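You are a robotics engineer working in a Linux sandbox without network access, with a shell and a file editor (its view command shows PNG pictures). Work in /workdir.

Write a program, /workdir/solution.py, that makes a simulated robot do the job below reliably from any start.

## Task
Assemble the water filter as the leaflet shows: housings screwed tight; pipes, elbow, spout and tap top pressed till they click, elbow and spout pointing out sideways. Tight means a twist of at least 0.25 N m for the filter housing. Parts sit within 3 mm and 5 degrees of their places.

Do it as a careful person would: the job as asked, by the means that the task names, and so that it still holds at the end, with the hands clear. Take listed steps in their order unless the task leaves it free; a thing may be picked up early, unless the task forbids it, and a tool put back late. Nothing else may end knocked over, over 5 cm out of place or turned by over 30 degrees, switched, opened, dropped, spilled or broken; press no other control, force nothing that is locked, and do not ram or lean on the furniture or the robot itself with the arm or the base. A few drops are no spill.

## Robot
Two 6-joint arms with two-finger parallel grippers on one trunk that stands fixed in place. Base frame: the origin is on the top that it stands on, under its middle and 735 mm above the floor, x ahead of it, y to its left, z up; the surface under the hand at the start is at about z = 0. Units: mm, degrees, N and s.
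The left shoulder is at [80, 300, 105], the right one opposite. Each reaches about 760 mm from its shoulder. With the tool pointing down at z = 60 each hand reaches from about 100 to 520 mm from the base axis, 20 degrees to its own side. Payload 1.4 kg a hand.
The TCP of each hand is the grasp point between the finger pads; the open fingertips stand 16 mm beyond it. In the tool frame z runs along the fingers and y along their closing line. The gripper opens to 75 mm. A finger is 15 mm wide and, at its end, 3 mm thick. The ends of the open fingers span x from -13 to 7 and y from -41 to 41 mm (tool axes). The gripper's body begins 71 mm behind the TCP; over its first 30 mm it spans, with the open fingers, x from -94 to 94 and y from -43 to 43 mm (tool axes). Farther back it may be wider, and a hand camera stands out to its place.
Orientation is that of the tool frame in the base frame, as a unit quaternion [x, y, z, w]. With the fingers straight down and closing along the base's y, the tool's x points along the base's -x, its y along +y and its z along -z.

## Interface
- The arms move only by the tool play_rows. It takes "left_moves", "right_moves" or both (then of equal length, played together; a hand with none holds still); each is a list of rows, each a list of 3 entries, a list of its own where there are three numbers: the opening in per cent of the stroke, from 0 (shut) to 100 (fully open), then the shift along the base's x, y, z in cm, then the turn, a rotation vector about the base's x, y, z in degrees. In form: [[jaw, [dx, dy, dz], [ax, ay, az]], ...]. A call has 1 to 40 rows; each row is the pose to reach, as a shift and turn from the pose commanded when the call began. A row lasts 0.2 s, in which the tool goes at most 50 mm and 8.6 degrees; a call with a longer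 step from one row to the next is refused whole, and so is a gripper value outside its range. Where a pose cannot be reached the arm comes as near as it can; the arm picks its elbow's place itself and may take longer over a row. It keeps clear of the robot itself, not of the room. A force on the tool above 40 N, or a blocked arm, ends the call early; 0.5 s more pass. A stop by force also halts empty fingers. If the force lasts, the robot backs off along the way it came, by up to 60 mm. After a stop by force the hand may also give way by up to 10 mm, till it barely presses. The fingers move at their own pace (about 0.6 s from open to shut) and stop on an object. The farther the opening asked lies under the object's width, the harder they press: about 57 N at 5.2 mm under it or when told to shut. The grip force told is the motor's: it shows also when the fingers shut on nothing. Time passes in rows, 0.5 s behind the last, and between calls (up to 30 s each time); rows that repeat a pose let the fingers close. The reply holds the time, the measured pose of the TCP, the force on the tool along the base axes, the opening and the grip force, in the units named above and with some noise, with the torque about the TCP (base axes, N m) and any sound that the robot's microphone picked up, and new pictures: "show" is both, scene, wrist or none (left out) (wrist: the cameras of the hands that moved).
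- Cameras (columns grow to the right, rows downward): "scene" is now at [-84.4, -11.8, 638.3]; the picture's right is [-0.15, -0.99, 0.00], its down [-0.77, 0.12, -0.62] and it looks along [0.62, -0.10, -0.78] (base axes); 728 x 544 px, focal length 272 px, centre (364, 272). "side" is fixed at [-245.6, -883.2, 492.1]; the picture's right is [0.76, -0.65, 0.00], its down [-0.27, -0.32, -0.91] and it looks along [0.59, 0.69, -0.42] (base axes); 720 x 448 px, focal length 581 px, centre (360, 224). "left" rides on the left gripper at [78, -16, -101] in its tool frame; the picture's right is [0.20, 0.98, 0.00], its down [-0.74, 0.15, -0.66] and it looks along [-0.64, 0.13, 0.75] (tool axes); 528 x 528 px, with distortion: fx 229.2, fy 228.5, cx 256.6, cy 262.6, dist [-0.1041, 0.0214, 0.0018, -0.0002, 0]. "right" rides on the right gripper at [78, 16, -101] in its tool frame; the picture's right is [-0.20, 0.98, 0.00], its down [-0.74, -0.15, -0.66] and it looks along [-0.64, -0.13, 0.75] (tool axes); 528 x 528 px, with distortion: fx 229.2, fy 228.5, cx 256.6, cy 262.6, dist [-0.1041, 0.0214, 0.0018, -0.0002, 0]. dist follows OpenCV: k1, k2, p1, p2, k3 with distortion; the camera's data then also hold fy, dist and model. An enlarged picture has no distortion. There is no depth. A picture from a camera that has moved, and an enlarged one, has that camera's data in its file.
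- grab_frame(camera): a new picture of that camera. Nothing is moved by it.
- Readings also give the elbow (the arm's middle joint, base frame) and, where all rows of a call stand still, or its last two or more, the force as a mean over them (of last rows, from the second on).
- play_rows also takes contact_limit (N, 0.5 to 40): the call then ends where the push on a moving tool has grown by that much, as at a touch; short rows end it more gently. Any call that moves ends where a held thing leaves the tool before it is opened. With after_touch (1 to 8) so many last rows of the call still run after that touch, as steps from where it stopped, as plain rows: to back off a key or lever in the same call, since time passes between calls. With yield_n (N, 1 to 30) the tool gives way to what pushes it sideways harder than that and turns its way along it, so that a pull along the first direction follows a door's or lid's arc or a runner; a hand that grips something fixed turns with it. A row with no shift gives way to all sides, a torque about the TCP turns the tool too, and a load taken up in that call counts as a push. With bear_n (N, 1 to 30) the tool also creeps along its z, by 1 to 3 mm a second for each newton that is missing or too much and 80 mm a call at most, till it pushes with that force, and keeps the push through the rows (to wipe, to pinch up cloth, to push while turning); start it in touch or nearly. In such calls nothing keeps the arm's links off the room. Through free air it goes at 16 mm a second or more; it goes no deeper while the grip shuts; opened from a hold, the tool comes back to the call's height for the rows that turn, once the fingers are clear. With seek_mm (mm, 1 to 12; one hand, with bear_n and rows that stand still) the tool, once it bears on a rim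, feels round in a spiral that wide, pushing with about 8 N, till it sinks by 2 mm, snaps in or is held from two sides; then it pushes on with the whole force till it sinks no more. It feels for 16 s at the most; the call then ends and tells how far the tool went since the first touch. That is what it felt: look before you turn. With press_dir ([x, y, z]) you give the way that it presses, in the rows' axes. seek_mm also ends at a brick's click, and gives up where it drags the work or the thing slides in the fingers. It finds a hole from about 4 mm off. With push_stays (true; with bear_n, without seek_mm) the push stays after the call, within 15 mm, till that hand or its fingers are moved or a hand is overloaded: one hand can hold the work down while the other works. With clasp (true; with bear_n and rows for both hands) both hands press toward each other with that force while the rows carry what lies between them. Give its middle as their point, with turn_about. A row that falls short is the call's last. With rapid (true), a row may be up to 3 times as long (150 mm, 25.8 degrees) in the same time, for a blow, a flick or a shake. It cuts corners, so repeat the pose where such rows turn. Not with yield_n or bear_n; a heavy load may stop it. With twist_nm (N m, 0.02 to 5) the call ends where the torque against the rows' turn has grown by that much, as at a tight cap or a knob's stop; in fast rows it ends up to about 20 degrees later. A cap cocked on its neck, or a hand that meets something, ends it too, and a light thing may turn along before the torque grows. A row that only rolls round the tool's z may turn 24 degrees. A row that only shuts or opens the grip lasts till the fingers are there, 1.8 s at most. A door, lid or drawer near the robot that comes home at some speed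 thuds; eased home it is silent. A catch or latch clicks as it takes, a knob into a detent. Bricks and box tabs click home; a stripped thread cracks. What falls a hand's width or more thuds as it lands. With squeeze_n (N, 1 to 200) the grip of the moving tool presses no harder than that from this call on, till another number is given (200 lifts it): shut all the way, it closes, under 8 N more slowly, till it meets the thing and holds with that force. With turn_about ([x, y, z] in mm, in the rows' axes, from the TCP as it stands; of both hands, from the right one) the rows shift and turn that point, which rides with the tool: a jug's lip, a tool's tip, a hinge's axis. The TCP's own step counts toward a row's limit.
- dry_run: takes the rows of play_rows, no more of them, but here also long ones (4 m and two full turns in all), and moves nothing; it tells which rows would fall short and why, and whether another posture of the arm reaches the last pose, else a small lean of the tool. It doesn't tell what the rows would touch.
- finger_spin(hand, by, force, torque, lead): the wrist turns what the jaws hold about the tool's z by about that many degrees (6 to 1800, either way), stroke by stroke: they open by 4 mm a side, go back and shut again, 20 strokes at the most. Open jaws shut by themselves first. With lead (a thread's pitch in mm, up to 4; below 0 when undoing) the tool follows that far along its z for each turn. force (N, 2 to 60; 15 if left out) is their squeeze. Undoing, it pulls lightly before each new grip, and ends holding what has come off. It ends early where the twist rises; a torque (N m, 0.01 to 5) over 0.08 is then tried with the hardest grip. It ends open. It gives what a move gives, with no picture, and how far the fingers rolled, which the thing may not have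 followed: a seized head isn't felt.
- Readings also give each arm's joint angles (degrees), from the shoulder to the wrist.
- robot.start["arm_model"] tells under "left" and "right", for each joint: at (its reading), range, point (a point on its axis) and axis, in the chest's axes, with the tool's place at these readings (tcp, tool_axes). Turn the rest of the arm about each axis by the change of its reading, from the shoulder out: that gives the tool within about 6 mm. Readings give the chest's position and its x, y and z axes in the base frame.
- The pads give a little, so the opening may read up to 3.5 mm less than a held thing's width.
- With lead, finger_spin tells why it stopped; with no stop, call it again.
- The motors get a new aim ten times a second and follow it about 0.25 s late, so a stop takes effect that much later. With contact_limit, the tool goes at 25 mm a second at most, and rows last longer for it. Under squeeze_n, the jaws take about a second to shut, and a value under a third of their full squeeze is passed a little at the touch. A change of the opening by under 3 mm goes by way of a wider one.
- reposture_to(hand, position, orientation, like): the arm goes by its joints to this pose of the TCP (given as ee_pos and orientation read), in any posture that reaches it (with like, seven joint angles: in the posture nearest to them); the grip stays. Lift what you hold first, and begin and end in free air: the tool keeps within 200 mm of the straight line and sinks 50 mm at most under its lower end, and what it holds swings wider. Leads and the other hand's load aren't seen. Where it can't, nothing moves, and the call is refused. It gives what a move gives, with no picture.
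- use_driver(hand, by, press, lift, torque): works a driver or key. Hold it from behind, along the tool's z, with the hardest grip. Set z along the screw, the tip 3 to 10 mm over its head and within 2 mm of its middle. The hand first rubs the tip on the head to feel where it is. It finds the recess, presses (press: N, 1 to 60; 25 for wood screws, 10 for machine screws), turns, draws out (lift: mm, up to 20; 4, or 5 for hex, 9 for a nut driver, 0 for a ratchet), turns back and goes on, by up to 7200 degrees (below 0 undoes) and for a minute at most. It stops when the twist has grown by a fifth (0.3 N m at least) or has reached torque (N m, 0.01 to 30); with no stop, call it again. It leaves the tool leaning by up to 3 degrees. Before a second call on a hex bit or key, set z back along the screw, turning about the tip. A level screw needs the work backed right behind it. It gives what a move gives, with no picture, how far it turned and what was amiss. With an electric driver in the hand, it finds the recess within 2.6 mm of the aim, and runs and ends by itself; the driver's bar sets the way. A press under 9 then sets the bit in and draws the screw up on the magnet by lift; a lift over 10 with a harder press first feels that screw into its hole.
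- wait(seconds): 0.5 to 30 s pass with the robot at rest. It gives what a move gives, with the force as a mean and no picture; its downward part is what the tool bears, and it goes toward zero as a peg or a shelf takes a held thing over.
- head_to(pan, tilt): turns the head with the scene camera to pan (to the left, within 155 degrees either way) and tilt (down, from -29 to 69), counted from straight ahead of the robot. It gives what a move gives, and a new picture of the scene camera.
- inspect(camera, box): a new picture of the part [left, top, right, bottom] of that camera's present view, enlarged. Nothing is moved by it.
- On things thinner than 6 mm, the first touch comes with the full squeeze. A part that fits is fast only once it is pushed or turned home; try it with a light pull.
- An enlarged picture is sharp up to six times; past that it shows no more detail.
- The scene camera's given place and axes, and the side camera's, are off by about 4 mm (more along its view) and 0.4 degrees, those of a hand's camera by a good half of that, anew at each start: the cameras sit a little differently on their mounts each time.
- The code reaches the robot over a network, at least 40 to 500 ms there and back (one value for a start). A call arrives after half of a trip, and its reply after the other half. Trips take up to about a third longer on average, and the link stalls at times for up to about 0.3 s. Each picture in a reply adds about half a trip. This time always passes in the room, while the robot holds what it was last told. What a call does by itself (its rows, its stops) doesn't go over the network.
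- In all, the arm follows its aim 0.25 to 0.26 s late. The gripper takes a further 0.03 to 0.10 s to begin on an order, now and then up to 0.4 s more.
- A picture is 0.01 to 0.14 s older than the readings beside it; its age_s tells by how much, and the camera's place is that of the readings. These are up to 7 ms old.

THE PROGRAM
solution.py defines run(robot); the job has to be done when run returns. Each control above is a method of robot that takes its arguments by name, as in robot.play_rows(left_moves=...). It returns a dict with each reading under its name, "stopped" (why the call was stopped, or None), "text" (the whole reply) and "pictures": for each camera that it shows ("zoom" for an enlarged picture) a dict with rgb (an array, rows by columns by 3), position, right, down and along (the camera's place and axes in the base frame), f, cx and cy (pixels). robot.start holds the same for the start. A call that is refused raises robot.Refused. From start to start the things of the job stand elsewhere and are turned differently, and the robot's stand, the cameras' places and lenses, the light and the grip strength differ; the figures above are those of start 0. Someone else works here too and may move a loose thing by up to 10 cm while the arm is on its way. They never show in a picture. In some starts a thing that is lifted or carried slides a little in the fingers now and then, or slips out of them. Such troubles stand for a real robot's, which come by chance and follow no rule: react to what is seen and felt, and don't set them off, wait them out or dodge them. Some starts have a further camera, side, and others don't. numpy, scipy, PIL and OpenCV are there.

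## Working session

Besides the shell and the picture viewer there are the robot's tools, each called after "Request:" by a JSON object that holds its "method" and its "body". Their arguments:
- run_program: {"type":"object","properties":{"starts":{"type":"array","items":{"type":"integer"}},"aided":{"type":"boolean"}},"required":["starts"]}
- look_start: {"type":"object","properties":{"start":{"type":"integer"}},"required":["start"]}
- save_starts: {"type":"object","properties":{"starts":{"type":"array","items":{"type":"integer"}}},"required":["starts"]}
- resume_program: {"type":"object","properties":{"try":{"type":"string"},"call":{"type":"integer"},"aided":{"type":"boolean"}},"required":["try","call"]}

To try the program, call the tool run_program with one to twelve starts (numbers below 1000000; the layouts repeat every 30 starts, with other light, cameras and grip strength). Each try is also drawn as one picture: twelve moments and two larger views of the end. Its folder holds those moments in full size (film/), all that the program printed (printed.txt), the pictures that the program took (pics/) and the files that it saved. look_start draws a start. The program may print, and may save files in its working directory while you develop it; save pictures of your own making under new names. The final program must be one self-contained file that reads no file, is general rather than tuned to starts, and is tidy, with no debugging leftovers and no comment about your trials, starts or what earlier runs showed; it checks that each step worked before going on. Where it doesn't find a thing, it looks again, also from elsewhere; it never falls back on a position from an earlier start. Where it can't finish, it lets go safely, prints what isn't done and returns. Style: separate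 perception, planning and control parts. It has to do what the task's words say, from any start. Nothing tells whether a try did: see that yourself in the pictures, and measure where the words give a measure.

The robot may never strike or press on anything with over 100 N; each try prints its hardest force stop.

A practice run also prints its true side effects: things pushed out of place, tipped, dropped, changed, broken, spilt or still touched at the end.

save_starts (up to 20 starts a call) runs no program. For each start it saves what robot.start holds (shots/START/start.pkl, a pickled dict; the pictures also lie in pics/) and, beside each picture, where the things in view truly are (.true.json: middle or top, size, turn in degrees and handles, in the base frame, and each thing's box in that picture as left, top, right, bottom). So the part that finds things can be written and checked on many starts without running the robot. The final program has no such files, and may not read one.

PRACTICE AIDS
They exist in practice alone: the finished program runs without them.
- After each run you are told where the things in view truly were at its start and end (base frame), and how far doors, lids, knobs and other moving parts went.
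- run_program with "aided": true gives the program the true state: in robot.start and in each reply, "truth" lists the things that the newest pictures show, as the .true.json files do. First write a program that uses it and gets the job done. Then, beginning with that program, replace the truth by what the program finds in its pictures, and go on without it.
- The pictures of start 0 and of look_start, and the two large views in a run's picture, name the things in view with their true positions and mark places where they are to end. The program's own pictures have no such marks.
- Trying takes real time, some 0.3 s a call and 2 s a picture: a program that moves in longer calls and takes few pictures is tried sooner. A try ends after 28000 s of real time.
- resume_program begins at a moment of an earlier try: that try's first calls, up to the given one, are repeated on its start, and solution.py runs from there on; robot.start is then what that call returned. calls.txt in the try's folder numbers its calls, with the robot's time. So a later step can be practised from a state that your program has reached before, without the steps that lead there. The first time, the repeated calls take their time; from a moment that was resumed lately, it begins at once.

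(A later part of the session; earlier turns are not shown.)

```bash
cd /workdir && sed -n 1,260p src/s60_grasps.py
```

```text
from s50_calibration import *  #DEV

# ======================================================================================
# PLANNING, GRASPS: how a part can be held, and by which route it gets to its place.
# Costs are pure numbers; putting a part down and taking it anew costs REGRASP.
# ======================================================================================

NEVER = 1e3
REGRASP = 7.0
PLAY = 13.0
LIFT = 38.0
SPINS = 24
PARKED = np.array([0.0, -28.0, 68.0, 50.0, 0.0, 0.0]) * DEG
# The fingertips may brush the table: plans take their spheres to be this much higher over it than they are.
BRUSH = 2.8 * FINGERTIPS


def opening_for(width):
    return np.minimum(width + PLAY, FULL_OPENING)


def pinches(kind):
    """Tool poses (part frame) that put a grip line between the pads, with the widths, the lengths held,
    and whether it is only the pads' corner that holds it."""
    small = kind.shape.reach < 40
    angles = np.arange(0, 360, 7.5 if small else 15.0) * DEG
    for a, b, half, closing in kind.grips:
        a, b = (np.array([0.0, 0.0, p]) if np.isscalar(p) else np.array(p, float) for p in (a, b))
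        axis, length = unit(b - a), norm(b - a)
        if closing is not None:
            closings = [closing, -closing]
        elif kind.is_round:
            closings = [EY]
        else:
            closings = turn(2, np.arange(0, 360, 15 if kind is PIPE else 30) * DEG)[:, :3, 0] @ frame_along(axis).T
        stops = [length / 2] if length < 15 else np.linspace(5.0, length - 5.0, 2 + int(length / 32))
        pads = [(max(-4.0, (FINGER_FRONT + finger_back(z)) / 2), z) for z in ((14.5, 12.0, 8.0) if length < 15 else (12.0, 4.0))]
        pads += [(3.8, 13.6), (-6.2, 13.6)] * (kind in (RING, TRIM))
        line = a + np.arange(0.25, length, 0.5)[:, None] * axis
        for y, stop, (pad_x, pad_z) in itertools.product(closings, stops, pads):
            z = -np.outer(np.cos(angles), axis) + np.outer(np.sin(angles), np.cross(y, axis))
            T = pose(np.stack([np.cross(y, z), np.tile(y, (len(z), 1)), z], -1), a + stop * axis) @ shift(x=-pad_x, z=-pad_z)
            x, _, deep = np.moveaxis(apply(inverse(T), line), -1, 0)
            held = ((np.abs(deep) < FINGER_TIP - 0.8) & (x < FINGER_FRONT - 1.2) & (x > finger_back(deep) + 1.2)).sum(1) / 2
            yield T[held > 1.4], np.full((held > 1.4).sum(), 2.0 * half), held[held > 1.4], abs(pad_x + 1.2) > 4.5


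class Grasps:
    """Ways to hold a part: T (tool in the part's frame), width, cost, and how far the hand backs off to be clear."""

    def __init__(self, T, width, cost, back):
        self.T, self.width, self.cost, self.back = T, width, cost, back

    def __len__(self):
        return len(self.T)

    def subset(self, keep):
        return Grasps(self.T[keep], self.width[keep], self.cost[keep], self.back[keep])

    def plus(self, T, width, back):
        return Grasps(np.r_[self.T, [T]], np.r_[self.width, width], np.r_[self.cost, 0.0], np.r_[self.back, back])


@functools.lru_cache(maxsize=None)
def grasps_of(kind, hand):
    lots = [(T, width, held, np.full(len(T), 1.5 * by_corner)) for T, width, held, by_corner in pinches(kind)]
    T, width, held, extra = (np.concatenate(v) for v in zip(*lots))
    body = Obstacles([kind.body])
    lever = norm(np.cross(T[:, :3, 1], apply(T, np.array([0.0, 0.0, 8.0])) - kind.shape.skin.mean(0)))
    grasps = Grasps(T, width, 14.0 / (held + 2.0) + lever / (20.0 + 2.0 * held) + 8.0 / width + extra, np.full(len(T), NEVER))

    def gaps(some, opening, back):
        points = apply(some.T @ shift(z=-back), hand_points(hand, opening))
        return body.gaps(points, HAND[:, 3] + (HAND[:, 2] < -30) * HAND[:, 5]).min(1)

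    grasps = grasps.subset(gaps(grasps, grasps.width, 0.0) > -1.0)
    for back in np.arange(0.0, 100.0, 9.0):
        todo = np.nonzero(grasps.back == NEVER)[0]
        some = grasps.subset(todo)
        gap = gaps(some, opening_for(some.width), back)
        grasps.back[todo] = np.where(gap < 3.0, np.inf, np.where((gap > 13.0) & (back > 20.0), back, NEVER))
    return grasps.subset(grasps.back < NEVER)


def reach_cost(margin):
    """From the room that the joints have left."""
    return np.where(margin > 2.5 * DEG, 2.5 * ramp(margin, 14 * DEG, 2.5 * DEG) ** 2, NEVER)


class Surroundings:
    """What one arm, and the part that it holds, must keep clear of. slack eases the margins, in mm and in degrees."""

    def __init__(self, world, arms, hand, without=(), slack=0.0):
        self.hand, self.arm, self.world, self.slack = hand, arms[hand].kinematics(), world, np.full(2, slack)
        neighbour = [arm_solid(other(hand), arms[other(hand)].q).grown(SELF_MARGIN)]
        self.all = Obstacles(world.obstacles(without).solids + neighbour)
        self.floors, self.things = Obstacles(world.floors), Obstacles(s for s in self.all.solids if s not in world.floors)
        self.strays = Obstacles(world.fixed + [part.solid() for part in world.loose() if part not in without])
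        self.housings = Obstacles(part.solid() for part in world.standing(without) if part.kind is HOUSING)

    def eased(self, millimetres, degrees):
        twin = copy.copy(self)
        twin.slack = self.slack + (millimetres, degrees)
        return twin

    def solve(self, tools):
        q, margin = self.arm.solve(tools)
        return q, margin + self.slack[1] * DEG

    def shunned_cost(self, tools):
        cost = np.zeros(len(tools))
        for T in self.world.shunned:
            alike = np.einsum("nij,ij->n", tools[:, :3, :3], T[:3, :3]) > 1.0 + 2.0 * math.cos(25 * DEG)
            cost += 5.0 * (alike & (norm(tools[:, :3, 3] - T[:3, 3]) < 25.0))
        return cost

    def hand_gaps(self, tools, opening):
        points, radii = apply(tools, hand_points(self.hand, opening)), HAND[:, 3] + HAND[:, 5]
        gaps = np.minimum(self.things.gaps(points, radii), self.floors.gaps(points + BRUSH[:, None] * EZ, radii))
        return gaps.min(-1) + self.slack[0]

    def above_floor(self, tool, opening):
        """A pose of the tool, raised if need be till the hand no more than touches the table, and whether it was."""
        gap = self.floors.gaps(apply(tool, hand_points(self.hand, opening)), HAND[:, 3]).min()
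        return lifted(tool, np.clip(-0.5 - gap, 0.0, 8.0) * EZ), gap < 1.0

    def arm_gaps(self, q):
        """The room round the arm, and between the hand and the arm's own foot and upper link."""
        frames = self.arm.frames(q)
        gaps = self.all.gaps(arm_points(frames), ARM[:, 4]).min(-1)
        own = apply(inverse(frames[1]) @ frames[6], hand_points(self.hand, FULL_OPENING)[HAND_SAMPLE])
        return np.minimum(gaps, UPPER_ARM.gaps(own, HAND[HAND_SAMPLE, 3]).min(-1))

    def blind_cost(self, tools, points):
        """For housings that stand between the hand's camera and points."""
        eyes = apply(tools, CAMERA_AT[self.hand])
        sight = eyes[:, None] + np.linspace(0.0, 0.85, 8)[:, None] * (points - eyes)[:, None]
        return 4.0 * ramp(self.housings.gaps(sight).min(-1), 14.0, -4.0)


UPPER_ARM = Obstacles([Rods.of([rod(-75, 264, 50 + SELF_MARGIN, ANY)])])


class Options:
    """The ways in which one hand can take or leave a part at one station. A candidate is a grasp with a pose of
    the part. Its cost is hopeful until it has been checked against the surroundings.
    rise: the way out of the station. leeway: how far above the station the part may be let go."""

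    def __init__(self, around, kind, grasps, station, poses, ids, extra=0.0, rise=LIFT * EZ, seated=False, leeway=0.0):
        self.around, self.kind, self.grasps, self.station, self.rise, self.seated = around, kind, grasps, station, rise, seated
        tools = station @ poses @ grasps.T[ids]
        q, margin = around.solve(tools)
        stretch = ramp(norm(tools[:, :2, 3] - ARM_FOOT[around.hand][:2]), 380.0, 700.0)
        cost = reach_cost(margin) + extra + 2.0 * stretch + around.shunned_cost(tools)
        self.kept = np.nonzero(cost < NEVER)[0]
        self.poses, self.ids, self.q, self.cost = poses, ids[self.kept], q[self.kept].astype(np.float32), cost[self.kept]
        self.checked, self.leeway = np.zeros(len(self.ids), bool), leeway

    def part_pose(self, k):
        return self.station @ self.poses[self.kept[k]]

    def tool(self, k):
        return self.part_pose(k) @ self.grasps.T[self.ids[k]]

    def by_grasp(self):
        costs = np.full(len(self.grasps), NEVER, np.float32)
        np.minimum.at(costs, self.ids, self.cost)
        return costs

    def best_for(self, grasp):
        return int(np.where(self.ids == grasp, self.cost, np.inf).argmin())

    def check(self, other_costs, count=60):
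        """Checks the most promising candidates: the hand open on its way in, and shut while it raises the part."""
        total = np.where(self.checked, np.inf, self.cost + other_costs[self.ids])
        some = np.argsort(total)[:count]
        some = some[~self.checked[some]]
        self.checked[some] = True
        around, tools, grasps = self.around, self.tool(some), self.grasps.subset(self.ids[some])
        rises = self.rise * np.linspace(0.0, 1.0, 2 + int(norm(self.rise) / 30))[1:, None]
        keys = np.stack([lifted(tools, self.leeway * EZ) @ shift(z=-grasps.back * share) for share in (0.0, 0.4, 1.0)]
                        + [lifted(tools, rise) for rise in rises])
        q, margin = around.solve(keys)
        margin = np.where(np.abs(q - q[0]).max((0, 2)) < 70 * DEG, margin, 0.0)
        self.cost[some] += np.maximum(reach_cost(margin[[2, -1]].min(0) + 1.0 * DEG) - reach_cost(margin[0]), 0.0)
        fine = self.cost[some] < NEVER
        some, keys, q, width = some[fine], keys[:, fine], q[:, fine], grasps.width[fine]
        shut = np.r_[keys[:1], keys[3:]]
        gaps = np.minimum(around.hand_gaps(keys[:3], opening_for(width)).min(0), around.hand_gaps(shut, width).min(0))
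        gaps = np.minimum(gaps, around.arm_gaps(q[[0, 2, -1]]).min(0) - 5.0)
        hulls = apply(self.part_pose(some), self.kind.hull) + np.r_[np.zeros((1, 3)), rises[:1] / 2, rises][:, None, None]
        carried = (around.strays if self.seated else around.all).gaps(hulls, far=5.0)
        scraped = (np.minimum(carried[0], 0.0) - carried[1:]).max((0, 2)) > 2.0
        self.cost[some] += np.where((gaps < -0.5) | scraped, NEVER, 2.5 * ramp(gaps, 5.0, -0.5) ** 2)
        self.cost[some] += around.blind_cost(keys[0], self.part_pose(some)[:, :3, 3])


def every_way(kind, grasps, spins=SPINS):
    """All pairs of a grasp and a move that leaves the part looking the same."""
    equals = kind.equals(spins)
    return np.repeat(equals, len(grasps), 0), np.tile(np.arange(len(grasps)), len(equals))


def floor_gaps(hand, tools, width):
    """How far the open hand stays above z = 0."""
    heights = (hand_points(hand, opening_for(width)) @ tools[:, 2, :3, None])[..., 0] + tools[:, 2, 3:]
    return (heights + BRUSH - HAND[:, 3] - HAND[:, 5]).min(1)


def set_on_floor(kind, T):
    return lifted(T, -apply(T, kind.corners)[..., 2].min(-1)[..., None] * EZ)


@functools.lru_cache(maxsize=None)
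def resting_poses(kind):
    return [set_on_floor(kind, rest @ pose(position=-kind.shape.middle)) for rest in kind.rests]


def floor_ways(kind, hand, grasps, rest, leaving):
    """The ways to take a part that rests on z = 0, or to leave it there; it may then be let go leaning
    by half the angle that would tip it over. Returns the part's poses, the grasps and extra costs."""
    equals, ids = every_way(kind, grasps, 12 if abs(rest[2, 2]) < 0.9 else SPINS)
    poses = rest @ equals
    tools = poses @ grasps.T[ids]
    likely = (tools[:, 2, 2] < -0.1) & (np.abs(tools[:, 2, 1]) < 0.55)
    poses, ids, tools = poses[likely], ids[likely], tools[likely]
    extra = np.where(floor_gaps(hand, tools, grasps.width[ids]) > 0.0, 0.0, NEVER)
    skin = apply(rest, kind.shape.skin)
    feet, heading = skin[skin[:, 2] < 1.2] - skin.mean(0), unit(tools[:, :3, 2] * (1, 1, 0) + 1e-9 * EX)
    tipping = np.arctan2((feet @ -heading.T).max(0), skin[:, 2].mean())
    for lean in np.array([5.0, 11.0, 18.0, 26.0, 34.0]) * DEG if leaving else ():
        some = np.nonzero((extra == NEVER) & (lean < 0.55 * tipping))[0]
        if len(some):
            tilts = pose(Rotation.from_rotvec(np.cross(heading[some], -EZ) * lean).as_matrix())
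            leaning = set_on_floor(kind, tilts @ poses[some])
            fine = floor_gaps(hand, leaning @ grasps.T[ids[some]], grasps.width[ids[some]]) > 1.0
            poses[some[fine]], extra[some[fine]] = leaning[fine], 0.5 + 3.0 * lean / tipping[some[fine]]
    fine = extra < NEVER
    return poses[fine], ids[fine], extra[fine]


def free_spots(world, kind, without):
    """Level places with room round them, spread over the reach of both arms."""
    x, y = np.meshgrid(np.arange(130.0, 520.0, 15.0), world.board[1, 3] + np.arange(-570.0, 571.0, 15.0))
    cells = np.stack([x.ravel(), y.ravel(), np.zeros(x.size)], 1)
    cells[:, 2] = world.floor(cells)
    radius = kind.shape.reach + 6.0
    level = (world.floor(cells[:, None] + radius * circle(np.eye(3), 12)) == cells[:, 2:]).all(1)
    cells = cells[level & (np.abs(cells[:, 1] - world.board[1, 3]) < TABLE_HALF_WIDTH - radius - 30.0)]
    things = Obstacles(solid for solid in world.obstacles(without).solids if solid not in world.floors)
    room = things.gaps(cells + 6.0 * EZ, radius, far=45.0)
    headroom = things.gaps(cells + 110.0 * EZ, far=130.0)
    spots = []
    for aim in ((330, 0), (210, 0), (430, 0), (320, 140), (320, -140), (340, 320), (340, -320), (260, 480), (260, -480)):
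        score = np.where(room > 8.0, room + 0.4 * headroom, -NEVER) - 0.5 * norm(cells[:, :2] - aim)
        if len(score) and score.max() > -40.0 and all(norm(cells[score.argmax()] - spot) > 45.0 for spot in spots):
            spots.append(cells[score.argmax()])
    return spots
```

```bash
cd /workdir && sed -n 260,480p src/s60_grasps.py
```

```text
def seating_cost(hand, kind, tools, place):
    """Seating is easier where the camera looks down on the place, but past a long part, and the hand pushes straight."""
    camera, axis = apply(tools, CAMERA_AT[hand]) - place[:3, 3], place[:3, 2]
    blind = ramp(unit(camera) @ axis, 0.55, 0.1) + 1.5 * ramp(norm(np.cross(camera, axis)), 65.0, 25.0) * (kind.shape.reach > 45.0)
    return 3.0 * blind + (1.0 + tools[:, :3, 2] @ axis) * (3.0 if kind.finish == "click" else 1.0)


def overhang_cost(hand, kind, grasps, slack):
    """Fingertips that reach down beside a pin would land on the rim of its hole."""
    tips = apply(grasps.T, hand_points(hand, grasps.width)[:, FINGERTIPS])[..., 2] - HAND[FINGERTIPS, 3]
    room = tips.min(1) + kind.leeway - kind.entry
    return np.where(room > 1.0 - 0.7 * slack, 1.5 * ramp(room, 4.0, 1.0), NEVER) * kind.pinned


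class Leg:
    """One carry: a hand takes the part by a grasp and leaves it at a station."""

    def __init__(self, grasp, take, leave, cost, final):
        self.hand, self.cost, self.final = leave.around.hand, cost, final
        self.T, self.width, self.back = leave.grasps.T[grasp], leave.grasps.width[grasp], leave.grasps.back[grasp]
        k = leave.best_for(grasp)
        self.target, self.rise, self.seated = leave.part_pose(k), leave.rise, leave.seated
        if take is not None:
            self.source, self.lift = take.part_pose(take.best_for(grasp)), take.rise


class Router:
    """Finds the cheapest route for a part: straight to its place, or by way of stops at which it is taken anew.
    Without a place, any stop is the goal. holding: (hand, grasp, width, back) if the part is in a hand."""

    def __init__(self, world, arms, part, place, holding=None, ignoring=(), favour=None, slack=0.0):
        self.world, self.part, self.kind, self.place = world, part, part.kind, place
        self.around = {hand: Surroundings(world, arms, hand, [part, *ignoring], slack) for hand in HANDS}
        self.grasps = {hand: grasps_of(part.kind, hand) for hand in HANDS}
        self.first, self.last, self.stops, self.start = {}, {}, [], {}
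        if holding:
            self.grasps[holding[0]] = self.grasps[holding[0]].plus(*holding[1:])
        for hand, grasps in self.grasps.items():
            self.start[hand] = np.full(len(grasps), NEVER, np.float32)
            if holding:
                self.start[hand][-1] = 0.0 if hand == holding[0] else NEVER
            else:
                self.first[hand] = self.first_options(hand, favour)
            if place is not None:
                self.last[hand] = self.seat_options(hand, place)

    def first_options(self, hand, favour):
        """favour: (hand, joints) from which the part has already been looked at."""
        kind, grasps, T = self.kind, self.grasps[hand], self.part.T
        poses, ids = every_way(kind, grasps)
        likely = (T[2, :3] @ (poses[:, :3, :3] @ grasps.T[ids, :3, 2:3]))[:, 0] < 0.3
        socketed = self.world.base_solids()[0].distance(T[None, :3, 3])[0] < 12.0 and T[2, 2] > 0.9
        options = Options(self.around[hand].eased(1.0, 0.0), kind, grasps, T, poses[likely], ids[likely], seated=socketed,
                          rise=max(LIFT, socketed * kind.hover) * EZ)
        if favour:
            options.cost += 2.5 * (ramp(np.abs(options.q - favour[1]).max(1), 0.15, 0.7) if hand == favour[0] else 1.0)
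        return options

    def seat_options(self, hand, place):
        kind, grasps, around = self.kind, self.grasps[hand], self.around[hand]
        poses, ids = every_way(kind, grasps)
        extra = seating_cost(hand, kind, place @ poses @ grasps.T[ids], place) + overhang_cost(hand, kind, grasps, around.slack[0])[ids]
        return Options(around, kind, grasps, place, poses, ids, extra, kind.hover * place[:3, 2], True, kind.leeway)

    def add_stops(self):
        """A stop is (options for leaving, options for taking), each for both hands."""
        kind, spots = self.kind, free_spots(self.world, self.kind, [self.part] * (self.place is not None))
        arounds = [self.around, {hand: around.eased(0.0, -4.0) for hand, around in self.around.items()}]
        for rest in resting_poses(kind):
            ways = [{hand: floor_ways(kind, hand, self.grasps[hand], rest, leaving) for hand in HANDS} for leaving in (1, 0)]
            yaws = [0.0] if kind.is_round and abs(rest[2, 2]) > 0.9 else np.arange(12) * 30 * DEG
            for spot, yaw in itertools.product(spots, yaws):
                station = pose(position=spot) @ turn(2, yaw)
                self.stops.append([{hand: Options(around[hand], kind, self.grasps[hand], station, *way[hand])
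                                    for hand in HANDS} for way, around in zip(ways, arounds)])
        for socket in SPARE_SOCKETS.get(kind, []) if self.place is not None else []:
            for yaw in np.arange(12) * 30 * DEG:
                options = {hand: self.seat_options(hand, self.world.base @ socket @ turn(2, yaw)) for hand in HANDS}
                self.stops.append([options, options])

    def search(self, rounds):
        """The first leg of the cheapest route, checking only what the cheapest routes so far rely on."""
        tables = {(way, hand): np.array([stop[way][hand].by_grasp() for stop in self.stops]).reshape(-1, len(grasps))
                  for way in (0, 1) for hand, grasps in self.grasps.items()}
        for _ in range(rounds):
            legs, cost = self.cheapest(tables)
            if cost >= NEVER:
                return None
            sound = True
            for hand, grasp, take, leave, before, after in legs:
                for (options, stop), way, rest in ((take, 1, after), (leave, 0, before)):
                    if options is not None and not options.checked[options.best_for(grasp)]:
                        options.check(rest)
                        sound = False
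                        if stop is not None:
                            tables[way, hand][stop] = options.by_grasp()
                            tables[1 - way, hand][stop] = self.stops[stop][1 - way][hand].by_grasp()
            if sound:
                _, grasp, take, leave, _, _ = legs[0]
                return Leg(grasp, take[0], leave[0], cost, leave[1] is None)
        return None

    def cheapest(self, tables):
        """Dynamic programming backward from the place, over up to three stops."""
        last = {hand: self.last[hand].by_grasp() if self.last else np.full(len(self.grasps[hand]), NEVER) for hand in HANDS}
        holding, lying = [last], []
        for _ in range(3 if self.stops else 0):
            takes = [(tables[1, hand] + self.grasps[hand].cost + holding[-1][hand]).min(1) for hand in HANDS]
            lying.append(REGRASP + np.min(takes, 0) * bool(self.last))
            holding.append({hand: np.minimum(last[hand], (tables[0, hand] + lying[-1][:, None]).min(0)) for hand in HANDS})
        takes = {hand: (self.first[hand].by_grasp() if self.first else self.start[hand]) + self.grasps[hand].cost for hand in HANDS}
        source, legs, cost = {hand: (self.first.get(hand), None) for hand in HANDS}, [], None
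        while True:
            ahead = holding.pop()
            hand = min(HANDS, key=lambda h: (takes[h] + ahead[h]).min())
            grasp = int((takes[hand] + ahead[hand]).argmin())
            cost = float(takes[hand][grasp] + ahead[hand][grasp]) if cost is None else cost
            after = ahead[hand] + self.grasps[hand].cost
            if cost >= NEVER or last[hand][grasp] <= ahead[hand][grasp]:
                return legs + [(hand, grasp, source[hand], (self.last.get(hand), None), takes[hand], after)], cost
            stop = int((tables[0, hand][:, grasp] + lying.pop()).argmin())
            legs.append((hand, grasp, source[hand], (self.stops[stop][0][hand], stop), takes[hand], after))
            if not self.last:
                return legs, cost
            takes = {h: tables[1, h][stop] + self.grasps[h].cost for h in HANDS}
            source = {h: (self.stops[stop][1][h], stop) for h in HANDS}

    def can_take(self):
        """Whether any grasp reaches the part where it lies."""
        for hand, options in self.first.items():
            while not options.checked.all() and not (options.cost[options.checked] < NEVER).any():
                options.check(self.grasps[hand].cost, 250)
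        return any((options.cost[options.checked] < NEVER).any() for options in self.first.values())

    def set_down_anyhow(self, hand):
        """A leg that lets the held part go as low over a free spot as it can, in whatever attitude."""
        kind, grasps, steps = self.kind, self.grasps[hand], np.arange(12) * 30 * DEG
        tools = turn(2, steps)[:, None, None] @ turn(1, math.pi - steps[:6] / 2)[:, None] @ turn(2, steps)
        poses = set_on_floor(kind, tools.reshape(-1, 4, 4) @ inverse(grasps.T[-1]))
        poses[:, :2, 3] -= apply(poses, kind.shape.middle)[:, :2]
        poses[:, 2, 3] += 2.0 + np.maximum(4.0 - floor_gaps(hand, poses @ grasps.T[-1], np.full(len(poses), grasps.width[-1])), 0.0)
        falls, legs = 0.2 * apply(poses, kind.shape.middle)[:, 2], []
        for spot in free_spots(self.world, kind, []):
            options = Options(self.around[hand], kind, grasps, pose(position=spot), poses, np.full(len(poses), -1), falls)
            options.check(np.zeros(len(grasps)), len(poses))
            if (options.cost < NEVER).any():
                legs.append(Leg(-1, None, options, options.cost.min(), False))
        return min(legs, key=lambda leg: leg.cost, default=None)

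    def best(self):
        if self.first and not self.can_take():
            return None
        direct = self.search(120) if self.last else None
        if direct is not None and direct.cost < REGRASP + 6.0:
            return direct
        self.add_stops()
        return self.search(250) or direct


class Stroke:
    """The best way to turn a housing clockwise in one grip: the hand, and its poses in the housing's frame."""

    STEP = 7.5 * DEG

    def __init__(self, world, arms, part):
        self.cost, count = NEVER, round(2 * math.pi / self.STEP)
        spins = turn(2, -np.arange(count) * self.STEP)
        for hand in HANDS:
            around, grasps = Surroundings(world, arms, hand, [part]), grasps_of(part.kind, hand)
            grasps = grasps.subset((grasps.T[:, 2, 2] < -0.2) & (grasps.T[:, 2, 3] > 80.0))
            for T, width, back in zip(grasps.T, grasps.width, grasps.back):
                tools = part.T @ spins @ T
                q, margin = around.arm.solve(tools)
                free, shunned = margin > 4.0 * DEG, around.shunned_cost(tools)
                if free.any():
                    gaps = np.minimum(around.hand_gaps(tools[free], FULL_OPENING), around.arm_gaps(q[free]) - 5.0)
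                    free[free] = gaps > 0.5
                for first, length in runs(free & (np.abs(np.roll(q, -1, 0) - q).max(1) < 3.0 * self.STEP), 22):
                    some = (first + np.arange(length)) % count
                    cost = 40.0 / length + 2.0 * (1.0 + T[2, 2]) + np.mean(reach_cost(margin[some])) + shunned[some].max()
                    ways_out = tools[some[[0, length // 2, -1]]] @ shift(z=-back)
                    if (cost < self.cost and around.arm.solve(ways_out[0])[1] > 0.5 * DEG
                            and around.hand_gaps(ways_out, FULL_OPENING).min() > 0.0):
                        self.hand, self.cost, self.width, self.back = hand, cost, width, back
                        self.T, self.angle = spins[first] @ T, (length - 1) * self.STEP


def recentred(frame, start, end):
    """A frame shifted most of the way toward the upright axis about which the tool has turned."""
    move = inverse(frame) @ end @ inverse(start) @ frame
    turning = np.eye(2) - move[:2, :2]
    centre = np.linalg.solve(turning.T @ turning + 0.8 * np.eye(2), turning.T @ apply(move, 100.0 * EZ)[:2])
    return frame @ shift(*np.clip(centre, -4.0, 4.0))


def runs(mask, longest):
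    """The stretches of a cyclic mask, as first index and length, cut to a longest length."""
    twice = np.r_[mask, mask, False]
    lengths = [min(longest, int(twice[first:].argmin())) for first in range(len(mask))]
    return [(first, length) for first, length in enumerate(lengths) if length > 3]


def blockers(world, arms, part, place):
    """The loose parts, nearest first, without which a part would have a route."""
    spots = [part.middle] + ([] if place is None else [place[:3, 3]])
    distance = lambda other: min(other.solid().distance(np.array(spots)))
    near = sorted((other for other in world.loose() if other is not part and distance(other) < 220.0), key=distance)
    if not near or Router(world, arms, part, place, ignoring=near).best() is None:
        return
    for other in near[::-1]:
        fewer = [kept for kept in near if kept is not other]
        if fewer and Router(world, arms, part, place, ignoring=fewer).best() is not None:
            near = fewer
    yield from near
```

```bash
cd /workdir && cat src/s70_arm.py
```

```text
from s65_paths import *  #DEV
from devlog import log, show, now, checkpoint, restore, Tap  #DEV

# ======================================================================================
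# CONTROL, ONE ARM: rows for the robot, with the joints' friction and sag allowed for.
# ======================================================================================

JOINT_STIFFNESS = np.array([80.0, 80.0, 80.0, 10.0, 10.0, 10.0])
FRICTION_BAND = np.array([0.35, 0.62, 0.75, 0.5, 0.5, 0.42]) * DEG


class Trouble(Exception):
    """A step did not go as planned."""


class Stopped(Trouble):
    """The robot ended a move early."""


def row_load(a, b):
    """The share of a row's longest step that lies between two tool poses."""
    step = difference(a, b)
    return max(norm(step[:3]) / 47.0, norm(step[3:]) / (8.1 * DEG))


class Arm:
    """q is what the joints read, aim what their motors were last told; both follow the robot's replies."""

    def __init__(self, robot, hand, calibration):
        self.robot, self.hand, self.calibration = robot, hand, calibration
        self.opening, self.heard = FULL_OPENING, []
        self.note(robot.start)
        self.aim, self.signs, self.in_step = self.q, np.ones(6), True
        # For each joint, the aim leads the reading by sag + sign * band; both are learnt on the way.
        self.play_model = np.c_[np.zeros(6), FRICTION_BAND]
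        self.play_spread = np.tile(np.diag([0.3 * DEG, 0.15 * DEG]) ** 2, (6, 1, 1))
        self.learnt_at = self.q

    def note(self, reply):
        self.q = solve_joints(self.hand, pose_from_reading(reply, self.hand))[0]
        self.width = reply[self.hand + "_width"]
        self.heard += re.findall(r"[a-z]+", str(reply.get("heard", "")))
        self.reply = reply  #DEV

    @property
    def posture(self):
        return self.q, (self.aim - self.q) / DEG

    @property
    def tool(self):
        return self.calibration.tool(self.hand, self.posture)

    @property
    def camera_frame(self):
        return self.tool @ self.calibration.mount(self.hand)

    def kinematics(self):
        return self.calibration.kinematics(self.hand)

    def lead(self, signs):
        return self.play_model[:, 0] + signs * self.play_model[:, 1]

    def joints_for(self, tool, signs=0.0):
        return self.calibration.joints_for(self.hand, tool, self.lead(signs) / DEG)

    def synchronise(self, q=None):
        """Makes the commanded pose known again by commanding it outright, or else does so after the next move."""
        self.aim = self.q if q is None else q
        T = forward(self.hand, self.aim)
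        try:
            self.note(self.robot.reposture_to(hand=self.hand, position=T[:3, 3].tolist(),
                                              orientation=Rotation.from_matrix(T[:3, :3]).as_quat().tolist()))
            self.in_step = True
        except self.robot.Refused:
            self.in_step = False

    def play(self, aims, opening=None, **options):
        """Plays joint aims as rows, with further rows put in where a step is too long."""
        self.opening = self.opening if opening is None else float(np.clip(opening, 0.0, FULL_OPENING))
        rows = [self.aim]
        for aim in np.clip(aims, JOINT_LOW - 1.3 * DEG, JOINT_HIGH + 1.3 * DEG):
            count = math.ceil(row_load(forward(self.hand, rows[-1]), forward(self.hand, aim)) * 1.02) or 1
            rows += list(np.linspace(rows[-1], aim, count + 1)[1:])
        rows = rows[1:]
        while rows:
            steps = [difference(T, forward(self.hand, self.aim)) for T in forward(self.hand, np.array(rows[:40]))]
            steps = list(itertools.takewhile(lambda step: norm(step[3:]) < 160 * DEG, steps))
            moves = [[100.0 * self.opening / FULL_OPENING, (s[:3] / 10).tolist(), (s[3:] / DEG).tolist()] for s in steps]
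            reply = self.robot.play_rows(**{self.hand + "_moves": moves}, **options)
            self.note(reply)
            self.aim, rows = rows[len(steps) - 1], rows[len(steps):]
            if reply["stopped"]:
                self.synchronise()
                raise Stopped(f"the {self.hand} arm was stopped: {reply['stopped']}")
            if "out of reach" in reply["text"]:
                self.synchronise()
                raise Trouble(f"the {self.hand} arm fell short of a pose")

    def travel(self, waypoints, opening=None):
        """Straight moves of the joints through free air, eased at every corner."""
        corners = [self.aim] + [q for q, before in zip(waypoints, [self.q] + list(waypoints)) if np.abs(q - before).max() > 1e-4]
        if len(corners) < 2:
            return
        last = corners[-1] - (corners[-2] if len(corners) > 2 else self.q)
        self.signs = np.where(np.abs(last) > 0.3 * DEG, np.sign(last), self.signs)
        corners[-1] = corners[-1] + self.lead(self.signs * ramp(np.abs(last), 0.1 * DEG, 0.5 * DEG))
        aims = []
        for a, b in zip(corners, corners[1:]):
            poses = forward(self.hand, np.linspace(a, b, 13))
            loads = np.cumsum([0.0] + [max(row_load(*pair), np.abs(b - a).max() / (144 * DEG), 1e-6) for pair in zip(poses, poses[1:])])
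            count = math.ceil(loads[-1] + 1.3)
            speeds = np.minimum(1.0, np.minimum(0.5 + 0.5 * np.arange(count), 0.25 + 0.45 * np.arange(count)[::-1]))
            shares = np.interp(np.cumsum(speeds) / speeds.sum() * loads[-1], loads, np.linspace(0.0, 1.0, 13))
            aims += list(a + shares[:, None] * (b - a))
        self.play(aims, opening)
        if not self.in_step:
            self.synchronise(self.aim)

    def slide(self, goal, speed=60.0, opening=None):
        """Moves the tool on a straight line to a true pose."""
        start = self.tool
        count = max(2, math.ceil(row_load(start, goal) * 235.0 / speed))
        line = np.array([self.joints_for(between(start, goal, share)) for share in np.arange(count + 1) / count])
        travel = line[-1] - line[0]
        moving = np.abs(travel) > 0.25 * DEG
        self.signs = np.where(moving, np.sign(travel), self.signs)
        line = line[1:] + self.joints_for(goal, self.signs) - line[-1]
        self.play(line + np.where(moving, self.lead(self.signs), self.aim - self.q), opening)

    def glide(self, goal, run_up, free=True):
        """Comes exactly to a true pose from the one that lies off it by the vector run_up. Every joint ends by
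        moving one way, against its friction, whose lead is known. free: nothing is in the way, so that the
        error tells about the joints. Returns what is left of the error."""
        travel = self.joints_for(goal) - self.joints_for(lifted(goal, run_up))
        signs = np.where(np.abs(travel) > 0.15 * DEG, np.sign(travel), self.signs)
        end = self.joints_for(goal, signs)
        spare = signs * np.maximum(0.45 * DEG - signs * travel, 0.0)
        start = end - travel - spare
        behind = signs * (start - self.q) > -0.1 * DEG
        aims = [start + self.lead(np.where(behind, signs, -signs))] * (1 if behind.all() else 3)
        left = np.linspace(1.0, 0.0, 6 + int(norm(run_up) / 9))[1:, None]
        line = np.array([self.joints_for(lifted(goal, run_up * share ** 1.6), signs) for share in left[:, 0]])
        self.play(aims + list(line - spare * left ** 2.5 + self.lead(signs)))
        self.signs = signs
        miss = difference(self.tool, goal)
        log("   glide", miss[:3], "dq", (self.q - end) * signs / DEG)  #DEV
        if free and np.abs(self.q - end).max() < 1.0 * DEG:
            self.learn_play()
        return miss

    def home_in(self, goal, run_up, free):
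        """Glides to just short of a pose, which teaches it the joints' sag there, and then to the pose."""
        way = unit(run_up)
        self.glide(lifted(goal, 7.0 * way), run_up - 7.0 * way)
        return self.glide(goal, 10.0 * way, free)

    def learn_play(self):
        self.play_spread[:, 0, 0] += (0.04 * DEG) ** 2 + (0.4 * DEG * min(norm(self.q - self.learnt_at), 1.0)) ** 2
        causes = np.c_[np.ones(6), self.signs]
        pull = np.einsum("jab,jb->ja", self.play_spread, causes)
        gain = pull / (np.sum(pull * causes, 1) + (0.06 * DEG) ** 2)[:, None]
        self.play_model += gain * (self.aim - self.q - self.lead(self.signs))[:, None]
        self.play_spread -= gain[:, :, None] * pull[:, None]
        self.learnt_at = self.q

    def signs_along(self, travel):
        """Which way each joint's friction works during a motion of the joints; 0 for those that hardly move."""
        return np.clip(travel / (0.12 * np.abs(travel).max() + 1e-9), -1.0, 1.0)

    def load(self, point, signs=0.0):
        """The force (N) and torque (N m) that the motors' springs put on the work at a point."""
        effects = joint_effects(self.hand, self.q, point) * np.array([1e-3] * 3 + [1.0] * 3)[:, None]
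        return np.linalg.solve(effects.T, JOINT_STIFFNESS * (self.aim - self.q - self.lead(signs)))

    def strain(self, load, point, q):
        """The lead of the aims that makes the motors put a force and a torque on a point."""
        return joint_effects(self.hand, q, point).T @ (load * (1e-3, 1e-3, 1e-3, 1.0, 1.0, 1.0)) / JOINT_STIFFNESS

    def bear(self, load, point, step, rows=3):
        """Leans on the work with a force and a torque, and follows it by a small step if it gives way.
        Returns by how much the point shifted and turned."""
        before, travel = self.tool, np.linalg.solve(joint_effects(self.hand, self.q, point), step)
        aim = self.q + travel + self.lead(self.signs_along(travel)) + self.strain(load, point, self.q)
        self.play(np.linspace(self.aim, aim, rows + 1)[1:])
        return difference(self.tool @ inverse(before) @ pose(position=point), pose(position=point))

    def relax(self):
        """Takes the push off the work."""
        calm = self.q + self.lead(0.0)
        self.play([(self.aim + calm) / 2, calm])

    def grip(self, opening, **options):
        self.play([self.aim] * 2, opening, **options)

    def follow(self, tools, **options):
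        """Moves the tool through true poses, one a row, with the friction of each joint allowed for."""
        line = np.array([self.joints_for(tool) for tool in tools])
        signs = np.array([self.signs_along(step) for step in np.gradient(line, axis=0)])
        self.signs = np.where(np.abs(signs[-1]) > 0.5, np.sign(signs[-1]), self.signs)
        self.play([q + self.lead(s) for q, s in zip(line, signs)], **options)
        return signs[-1]
```

```bash
cd /workdir && cat src/s80_eyes.py
```

```text
from s70_arm import *  #DEV

# ======================================================================================
# PERCEPTION AT WORK: takes the pictures and keeps the world and the calibration up to date.
# ======================================================================================

# How far a part may lie from where it is thought to be in the fingers: along and about the tool's axes.
KNOWN_GRIP = ((0.6, 0.3, 0.6), (0.7, 1.5, 0.7))
FRESH_GRIP = ((2.0, 1.5, 2.0), (2.5, 4.0, 2.5))
SLIPPED_GRIP = ((5.0, 1.5, 5.0), (5.0, 8.0, 5.0))


def nudged_onto_edges(view, shape, T, screens, span):
    """A pose shifted across the line of sight, by up to span millimetres, to where its outline fits best."""
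    middle = apply(T, shape.middle)
    while view.pixel_size(middle) < span / 22:
        view = view.halved()
    size = view.pixel_size(middle)
    steps = np.arange(-int(span / size) - 1, int(span / size) + 2)
    shifts = np.array(list(itertools.product(steps, steps)))
    scores = Outline(view, shape, T, screens).search(shifts, view.edge_maps(2)) - 0.05 * (norm(shifts) * size / span) ** 2
    turning = view.T[:3, :3] @ np.cross(EZ, np.r_[shifts[scores.argmax()] / view.f, 0.0])
    return small_moves(np.r_[0, 0, 0, turning / DEG], view.eye) @ T


def slipped_poses(view, kind, frame, grip):
    """The likeliest poses of a part that has swung or slid between the pads."""
    view = view.halved()
    maps, shifts = view.edge_maps(2), np.array(list(itertools.product((-3, 0, 3), range(-6, 7, 3))))
    tried = []
    for swing, x, z in itertools.product(np.arange(-96, 97, 12) * DEG, (-9.0, 0.0, 9.0), (-9.0, 0.0, 9.0)):
        for spin in (0.0,) if kind.is_round else (-25 * DEG, 0.0, 25 * DEG):
            T = frame @ shift(x, 0.0, z + 8.0) @ turn(1, swing) @ shift(z=-8.0) @ grip @ turn(2, spin)
            outline = Outline(view, kind.shape, T, (), 7.0)
            tried.append((outline.search(shifts, maps).max() * min(1.0, outline.share / 0.4), T))
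    tried.sort(key=lambda entry: -entry[0])
    return [nudged_onto_edges(view, kind.shape, T, (), 5.0) for _, T in tried[:4]]


class Eyes:
    def __init__(self, robot, arms, calibration):
        self.robot, self.arms, self.calibration = robot, arms, calibration
        self.world, self.white, self.head, self.correction = None, np.ones(3), None, np.eye(4)
        self.lenses = {hand: View(robot.start["pictures"][hand]) for hand in HANDS}
        self.lens_mounts = {hand: inverse(pose_from_reading(robot.start, hand)) @ self.lenses[hand].told for hand in HANDS}

    def arm_screens(self, hands=HANDS):
        return [arm_solid(hand, self.arms[hand].q) for hand in hands]

    def scene_view(self, picture):
        view = View(picture, self.white)
        view.T, view.screens = self.correction @ view.told, self.arm_screens()
        return view

    def scene_zoom(self, corners):
        pixels = self.head.project(corners)
        low, high = pixels.min(0).clip(0, self.head.size - 40), pixels.max(0).clip(40, self.head.size)
        return self.scene_view(self.robot.inspect(camera="scene", box=[int(v) for v in (*low, *high)])["pictures"]["zoom"])

    def scene_tiles(self, board):
        """Enlarged views that cover the table."""
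        tile = np.array(list(itertools.product((-150, 150), (-185, 185), (0, 50))))
        return [self.scene_zoom(tile + (board[0, 3] + x, board[1, 3] + y, 0)) for y in (470, 157, -157, -470) for x in (-125, 130)]

    def first_survey(self, tilt):
        """Turns the head to the board for good, and measures the board; returns views of the table."""
        board = rough_board(View(self.robot.head_to(pan=0.0, tilt=tilt)["pictures"]["scene"]))
        picture = self.robot.head_to(pan=math.degrees(math.atan2(board[1, 3], 640.0)), tilt=tilt)["pictures"]["scene"]
        self.white = white_balance(View(picture), board)
        self.head = self.scene_view(picture)
        tiles = self.scene_tiles(board)
        board, self.correction = measure_board(tiles, board)
        for view in tiles + [self.head]:
            view.T = self.correction @ view.told
        self.world = World(board)
        return tiles

    def survey(self, tiles=None, on_base=False):
        """Looks the whole table over: finds the base, drops the parts that have gone, adds those that are missing."""
        world = self.world
        if tiles is None:
            self.head = self.scene_view(self.robot.grab_frame(camera="scene")["pictures"]["scene"])
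            tiles = self.scene_tiles(world.board)
        if world.base is None or quality([Outline(v, BASE, world.base, world.screens(base=False)) for v in tiles], 3.0)[0] < 0.4:
            base = find_base(self.head, tiles, world)
            if base is None:
                raise Trouble("the base is not to be seen")
            world.set_base(base)
            self.calibration.loosen_base(2.0, 0.4)
        for part in world.loose():
            views = best_views(tiles, part.middle, part.kind.shape.reach, 1)
            screens = world.screens([part])
            if views and Outline(views[0], part.kind.shape, part.T, screens).share > 0.5:
                T = nudged_onto_edges(views[0], part.kind.shape, part.T, screens, 4.0)
                if quality([Outline(views[0], part.kind.shape, T, screens)], 2.0)[0] < FAINT * part.kind.sure:
                    world.parts.remove(part)
        Finder(tiles, world).add_missing()
        if on_base:
            Finder(tiles, world, on_base).add_missing((world.base[:3, 3], 200.0))
        log("   tiles", [show("survey", v, [Outline(v, p.kind.shape, p.T, world.screens([p]), 6) for p in world.standing()]) for v in tiles][0])  #DEV
        log("survey", [f"{p.kind.name[:4]}{p.middle.round().astype(int).tolist()}{getattr(p, 'share', 0):.2f}".replace(" ", "") for p in world.loose()], "missing", [k.name for k in missing_parts(world)])  #DEV

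    def wrist_view(self, arm, point=None, radius=0.0):
        """A picture from the hand: all of it, or enlarged round a point."""
        hand, lens = arm.hand, self.lenses[arm.hand]
        if point is None:
            reply = self.robot.grab_frame(camera=hand)
        else:
            lens.T = arm.camera_frame @ self.lens_mounts[hand]
            half = np.clip(radius / lens.pixel_size(point), 70.0, lens.size.min() / 2 - 1)
            centre = lens.project(point).clip(half, lens.size - half)
            reply = self.robot.inspect(camera=hand, box=[int(v) for v in (*(centre - half), *(centre + half))])
        if hand + "_ee_pos" in reply:
            arm.note(reply)
        view = View(reply["pictures"][hand if point is None else "zoom"], self.white)
        self.calibration.move_on(hand, arm.q)
        self.place(view, arm)
        return view

    def place(self, view, arm):
        self.calibration.place_view(view, arm.hand, arm.posture)
        tool = arm.tool
        view.screens = [finger.moved(tool) for finger in finger_screens(round(arm.width))] + self.arm_screens([other(arm.hand)])

    def sight(self, arm, view, shape, T, screens, own_spread=None, start=None, least=0.35):
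        """Fits a thing that is expected at T, and learns from it. Returns its pose, or None if it does not fit."""
        centred = pose(position=shape.middle)
        expected = T @ centred
        slopes, firmness = self.calibration.expect(arm.hand, arm.posture, expected[:3, 3], own_spread)
        doubt = math.sqrt(np.linalg.eigvalsh(np.linalg.inv(firmness)[:3, :3]).max())
        if start is None:
            start = nudged_onto_edges(view, shape, T, screens, np.clip(3.0 * doubt, 5.0, 45.0))
        outlines_at = lambda M: [Outline(view, shape, M @ inverse(centred), screens)]
        widths = (8.0, 5.0, 3.0, 2.0, 1.3, 1.0) if doubt > 4.0 else (4.0, 2.5, 1.5, 1.0)
        seen, gained = fit_pose(start @ centred, outlines_at, expected, firmness, widths)
        share, surprise = quality(outlines_at(seen))[0], difference(seen, expected)
        log("   sight", share, "chi", round(surprise @ firmness @ surprise), surprise[:3], surprise[3:] / DEG, show(f"sight {share:.2f}", view, outlines_at(seen)))  #DEV
        if share < least or surprise @ firmness @ surprise > 60.0:
            return None
        before = view.T
        base_step = self.calibration.learn(slopes, firmness, surprise, gained)
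        self.world.set_base(nudged(self.world.base @ pose(position=BASE.middle), base_step) @ pose(position=-BASE.middle))
        self.place(view, arm)
        return view.T @ inverse(before) @ seen @ inverse(centred)

    def sight_base(self, arm, view, more_screens=()):
        """Returns whether the base is seen, be it some way off where it was, as far as it is in view at all."""
        screens = self.world.screens(base=False) + list(more_screens)
        if Outline(view, BASE, self.world.base, screens).lengths().sum() < 60.0:
            return True
        if self.sight(arm, view, BASE, self.world.base, screens) is not None:
            return True
        covariance = self.calibration.covariance.copy()
        self.calibration.loosen_base((10.0, 10.0, 1.0), (0.5, 0.5, 3.0))
        if self.sight(arm, view, BASE, self.world.base, screens, least=0.5) is not None:
            return True
        self.calibration.covariance = covariance
        return False

    def sight_socketed(self, arm, part):
        """Finds how a part is turned that stands loose in a socket. Returns whether it is there."""
        world, view = self.world, self.wrist_view(arm, part.middle, part.kind.shape.reach + 55.0)
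        local = inverse(world.base) @ world.socket_under(part)
        if not self.sight_base(arm, view):
            return False
        part.T = world.base @ local
        share, T = max((self.sight_near(view, part, (0.8, 0.8, 1.2), (2.5, 2.5, 25.0), part.T @ turn(2, angle * DEG))
                        for angle in (0, -20, 20)), key=lambda fit: fit[0])
        log("   socketed", share, difference(T, part.T)[:3], difference(T, part.T)[3:] / DEG, show(f"socketed {share:.2f}", view, [Outline(view, part.kind.shape, T, world.screens([part]))]))  #DEV
        if share > 0.5 * part.kind.sure:
            part.T, part.doubtful = world.settled(Part(part.kind, T)), False
        return share > 0.5 * part.kind.sure

    def sight_part(self, arm, part):
        """Looks at a loose part from close by. Returns whether it is there; its pose is then known to the hand."""
        kind, world = part.kind, self.world
        if world.socket_under(part) is not None and self.sight_socketed(arm, part):
            return True
        view = self.wrist_view(arm, part.middle, 1.15 * kind.shape.reach + 24.0)
        small, screens = coarsened(view, 0.42), world.screens([part])
        near = (apply(part.T, search_shape(kind).middle), 22.0)
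        fits = Finder([small], world, world.over_base(part.middle)).candidates(kind, 2, near, [part])
        start = nudged_onto_edges(small, kind.shape, part.T, screens, 12.0)
        T, share, evidence = fit_resting(small, kind, start, world.obstacles([part]), screens, 8.0, ((5.0, 3.0), (2.0, 1.0)))
        log("   look", "prior", share, evidence, [f[1:] for f in fits])  #DEV
        fits = [(T, share, evidence + 0.15 * abs(evidence) + 2.0)] * bool(share > FAINT * kind.sure) + fits
        if not fits:
            log("   not there", show("not there", view, [Outline(view, kind.shape, part.T, screens)]))  #DEV
            return False
        T = level_if_it_fits(small, kind, max(fits, key=lambda fit: fit[2]), world.obstacles([part]), screens)[0]
        T = min((T @ same for same in kind.equals(SPINS * 3)), key=lambda C: norm(difference(C, part.T)[3:]))
        lowest = apply(T, kind.corners)[apply(T, kind.corners)[:, 2].argmin()]
        sunk = 0.7 if abs(lowest[2] - world.floor(lowest)) < 1.0 else 2.5
        tilt = 0.7 if sunk < 1.0 and kind.apart(kind.levelled(T), T)[1] < 1.0 * DEG else 5.0
        log("   tilt", tilt, kind.apart(kind.levelled(T), T)[1] / DEG)  #DEV
        T = self.sight(arm, view, kind.shape, T, screens, spread((8.0, 8.0, sunk), (tilt, tilt, 5.0)), T, FAINT * kind.sure * 0.8)
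        if T is not None:
            log("   part moved", apply(T, kind.shape.middle) - part.middle, kind.apart(T, part.T)[1] / DEG)  #DEV
            part.T, part.doubtful = T, False
        return T is not None

    def sight_held(self, arm, view, kind, grip, looseness):
        """Fits the part in the fingers. grip: its pose in the camera's frame as last known.
        Returns the new one (the same while other things hide the part), or None if the part is not there."""
        shape, frame, screens = kind.shape, arm.camera_frame, self.world.screens()
        pivot, T = inverse(grip) @ shift(z=8.0), frame @ grip
        outlines_at = lambda M: [Outline(view, shape, M @ inverse(pivot), screens)]
        if outlines_at(T @ pivot)[0].share < 0.4 * Outline(view, shape, T).share:
            return grip

        def fitted(start, expected, looseness, handicap):
            firmness = information(*looseness, frame[:3, :3])
            M = fit_pose(start @ pivot, outlines_at, expected @ pivot, firmness, (6.0, 4.0, 2.5, 1.5, 1.0))[0]
            return quality(outlines_at(M))[0] - handicap, M @ inverse(pivot)

        fits = [fitted(start, T, looseness, 0.0) for start in (T, nudged_onto_edges(view, shape, T, (), 3.0 * max(looseness[0])))]
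        if max(share for share, _ in fits) < 0.85 * kind.sure:
            fits += [fitted(start, T, SLIPPED_GRIP, 0.06) for start in (T, nudged_onto_edges(view, shape, T, (), 8.0))]
        if max(share for share, _ in fits) < 0.75 * kind.sure:
            fits += [fitted(start, start, SLIPPED_GRIP, 0.12) for start in slipped_poses(view, kind, frame, grip)]
        if len(fits) > 2: log("   slipped?", [f[0] for f in fits])  #DEV
        share, seen = max(fits, key=lambda fit: fit[0])
        d = difference(inverse(frame) @ seen @ pivot, grip @ pivot); log("   held", share, d[:3], d[3:] / DEG, show(f"held {share:.2f}", view, [Outline(view, shape, seen, screens)]))  #DEV
        return inverse(frame) @ seen if share > 0.55 * kind.sure else None

    def sight_near(self, view, part, shift_mm, turn_deg, start=None, screens=()):
        """Fits a part close to where it is thought to be. Returns the share of its outline seen, and its pose."""
        shape, screens = part.kind.shape, self.world.screens([part]) + list(screens)
        centred = pose(position=shape.middle)
        outlines_at = lambda M: [Outline(view, shape, M @ inverse(centred), screens)]
        M = fit_pose((part.T if start is None else start) @ centred, outlines_at, part.T @ centred,
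                     information(shift_mm, turn_deg), (5.0, 3.0, 2.0, 1.3, 1.0))[0]
        return quality(outlines_at(M))[0], M @ inverse(centred)

    def sits_well(self, arm, part):
        """Whether a part that has been let go is seen in its place, and the pose in which it is seen best, if any."""
        kind = part.kind
        view = self.wrist_view(arm, part.middle, max(kind.shape.reach + 15.0, 75.0))
        self.sight_base(arm, view)
        home_share, home = self.sight_near(view, part, (0.8, 0.8, 0.6), (0.6, 0.6, 1.5))
        share, seen = max((self.sight_near(view, part, 4.0, 4.0, lifted(part.T, rise * EZ)) for rise in (0.0, 4.0, 9.0, kind.entry)),
                          key=lambda fit: fit[0])
        zs, zT = self.sight_near(view, part, (0.3, 0.3, 4.0), (0.3, 0.3, 3.0), seen)  #DEV
        off = lambda T: np.r_[self.world.base[:3, :3].T @ (apply(T, kind.shape.middle) - part.middle), kind.apart(T, part.T)[1] / DEG]  #DEV
        log("  SITS", kind.name[:5], home_share, off(home), "free", share, off(seen), "z", zs, off(zT)[2:], show("home", view, [Outline(view, kind.shape, home, self.world.screens([part]))]))  #DEV
        distance, angle = kind.apart(home, part.T)
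        well = home_share > max(0.6 * kind.sure, share - 0.08) and distance < 2.8 and angle < 4.0 * DEG
        return well, seen if share > FAINT * kind.sure else None
```

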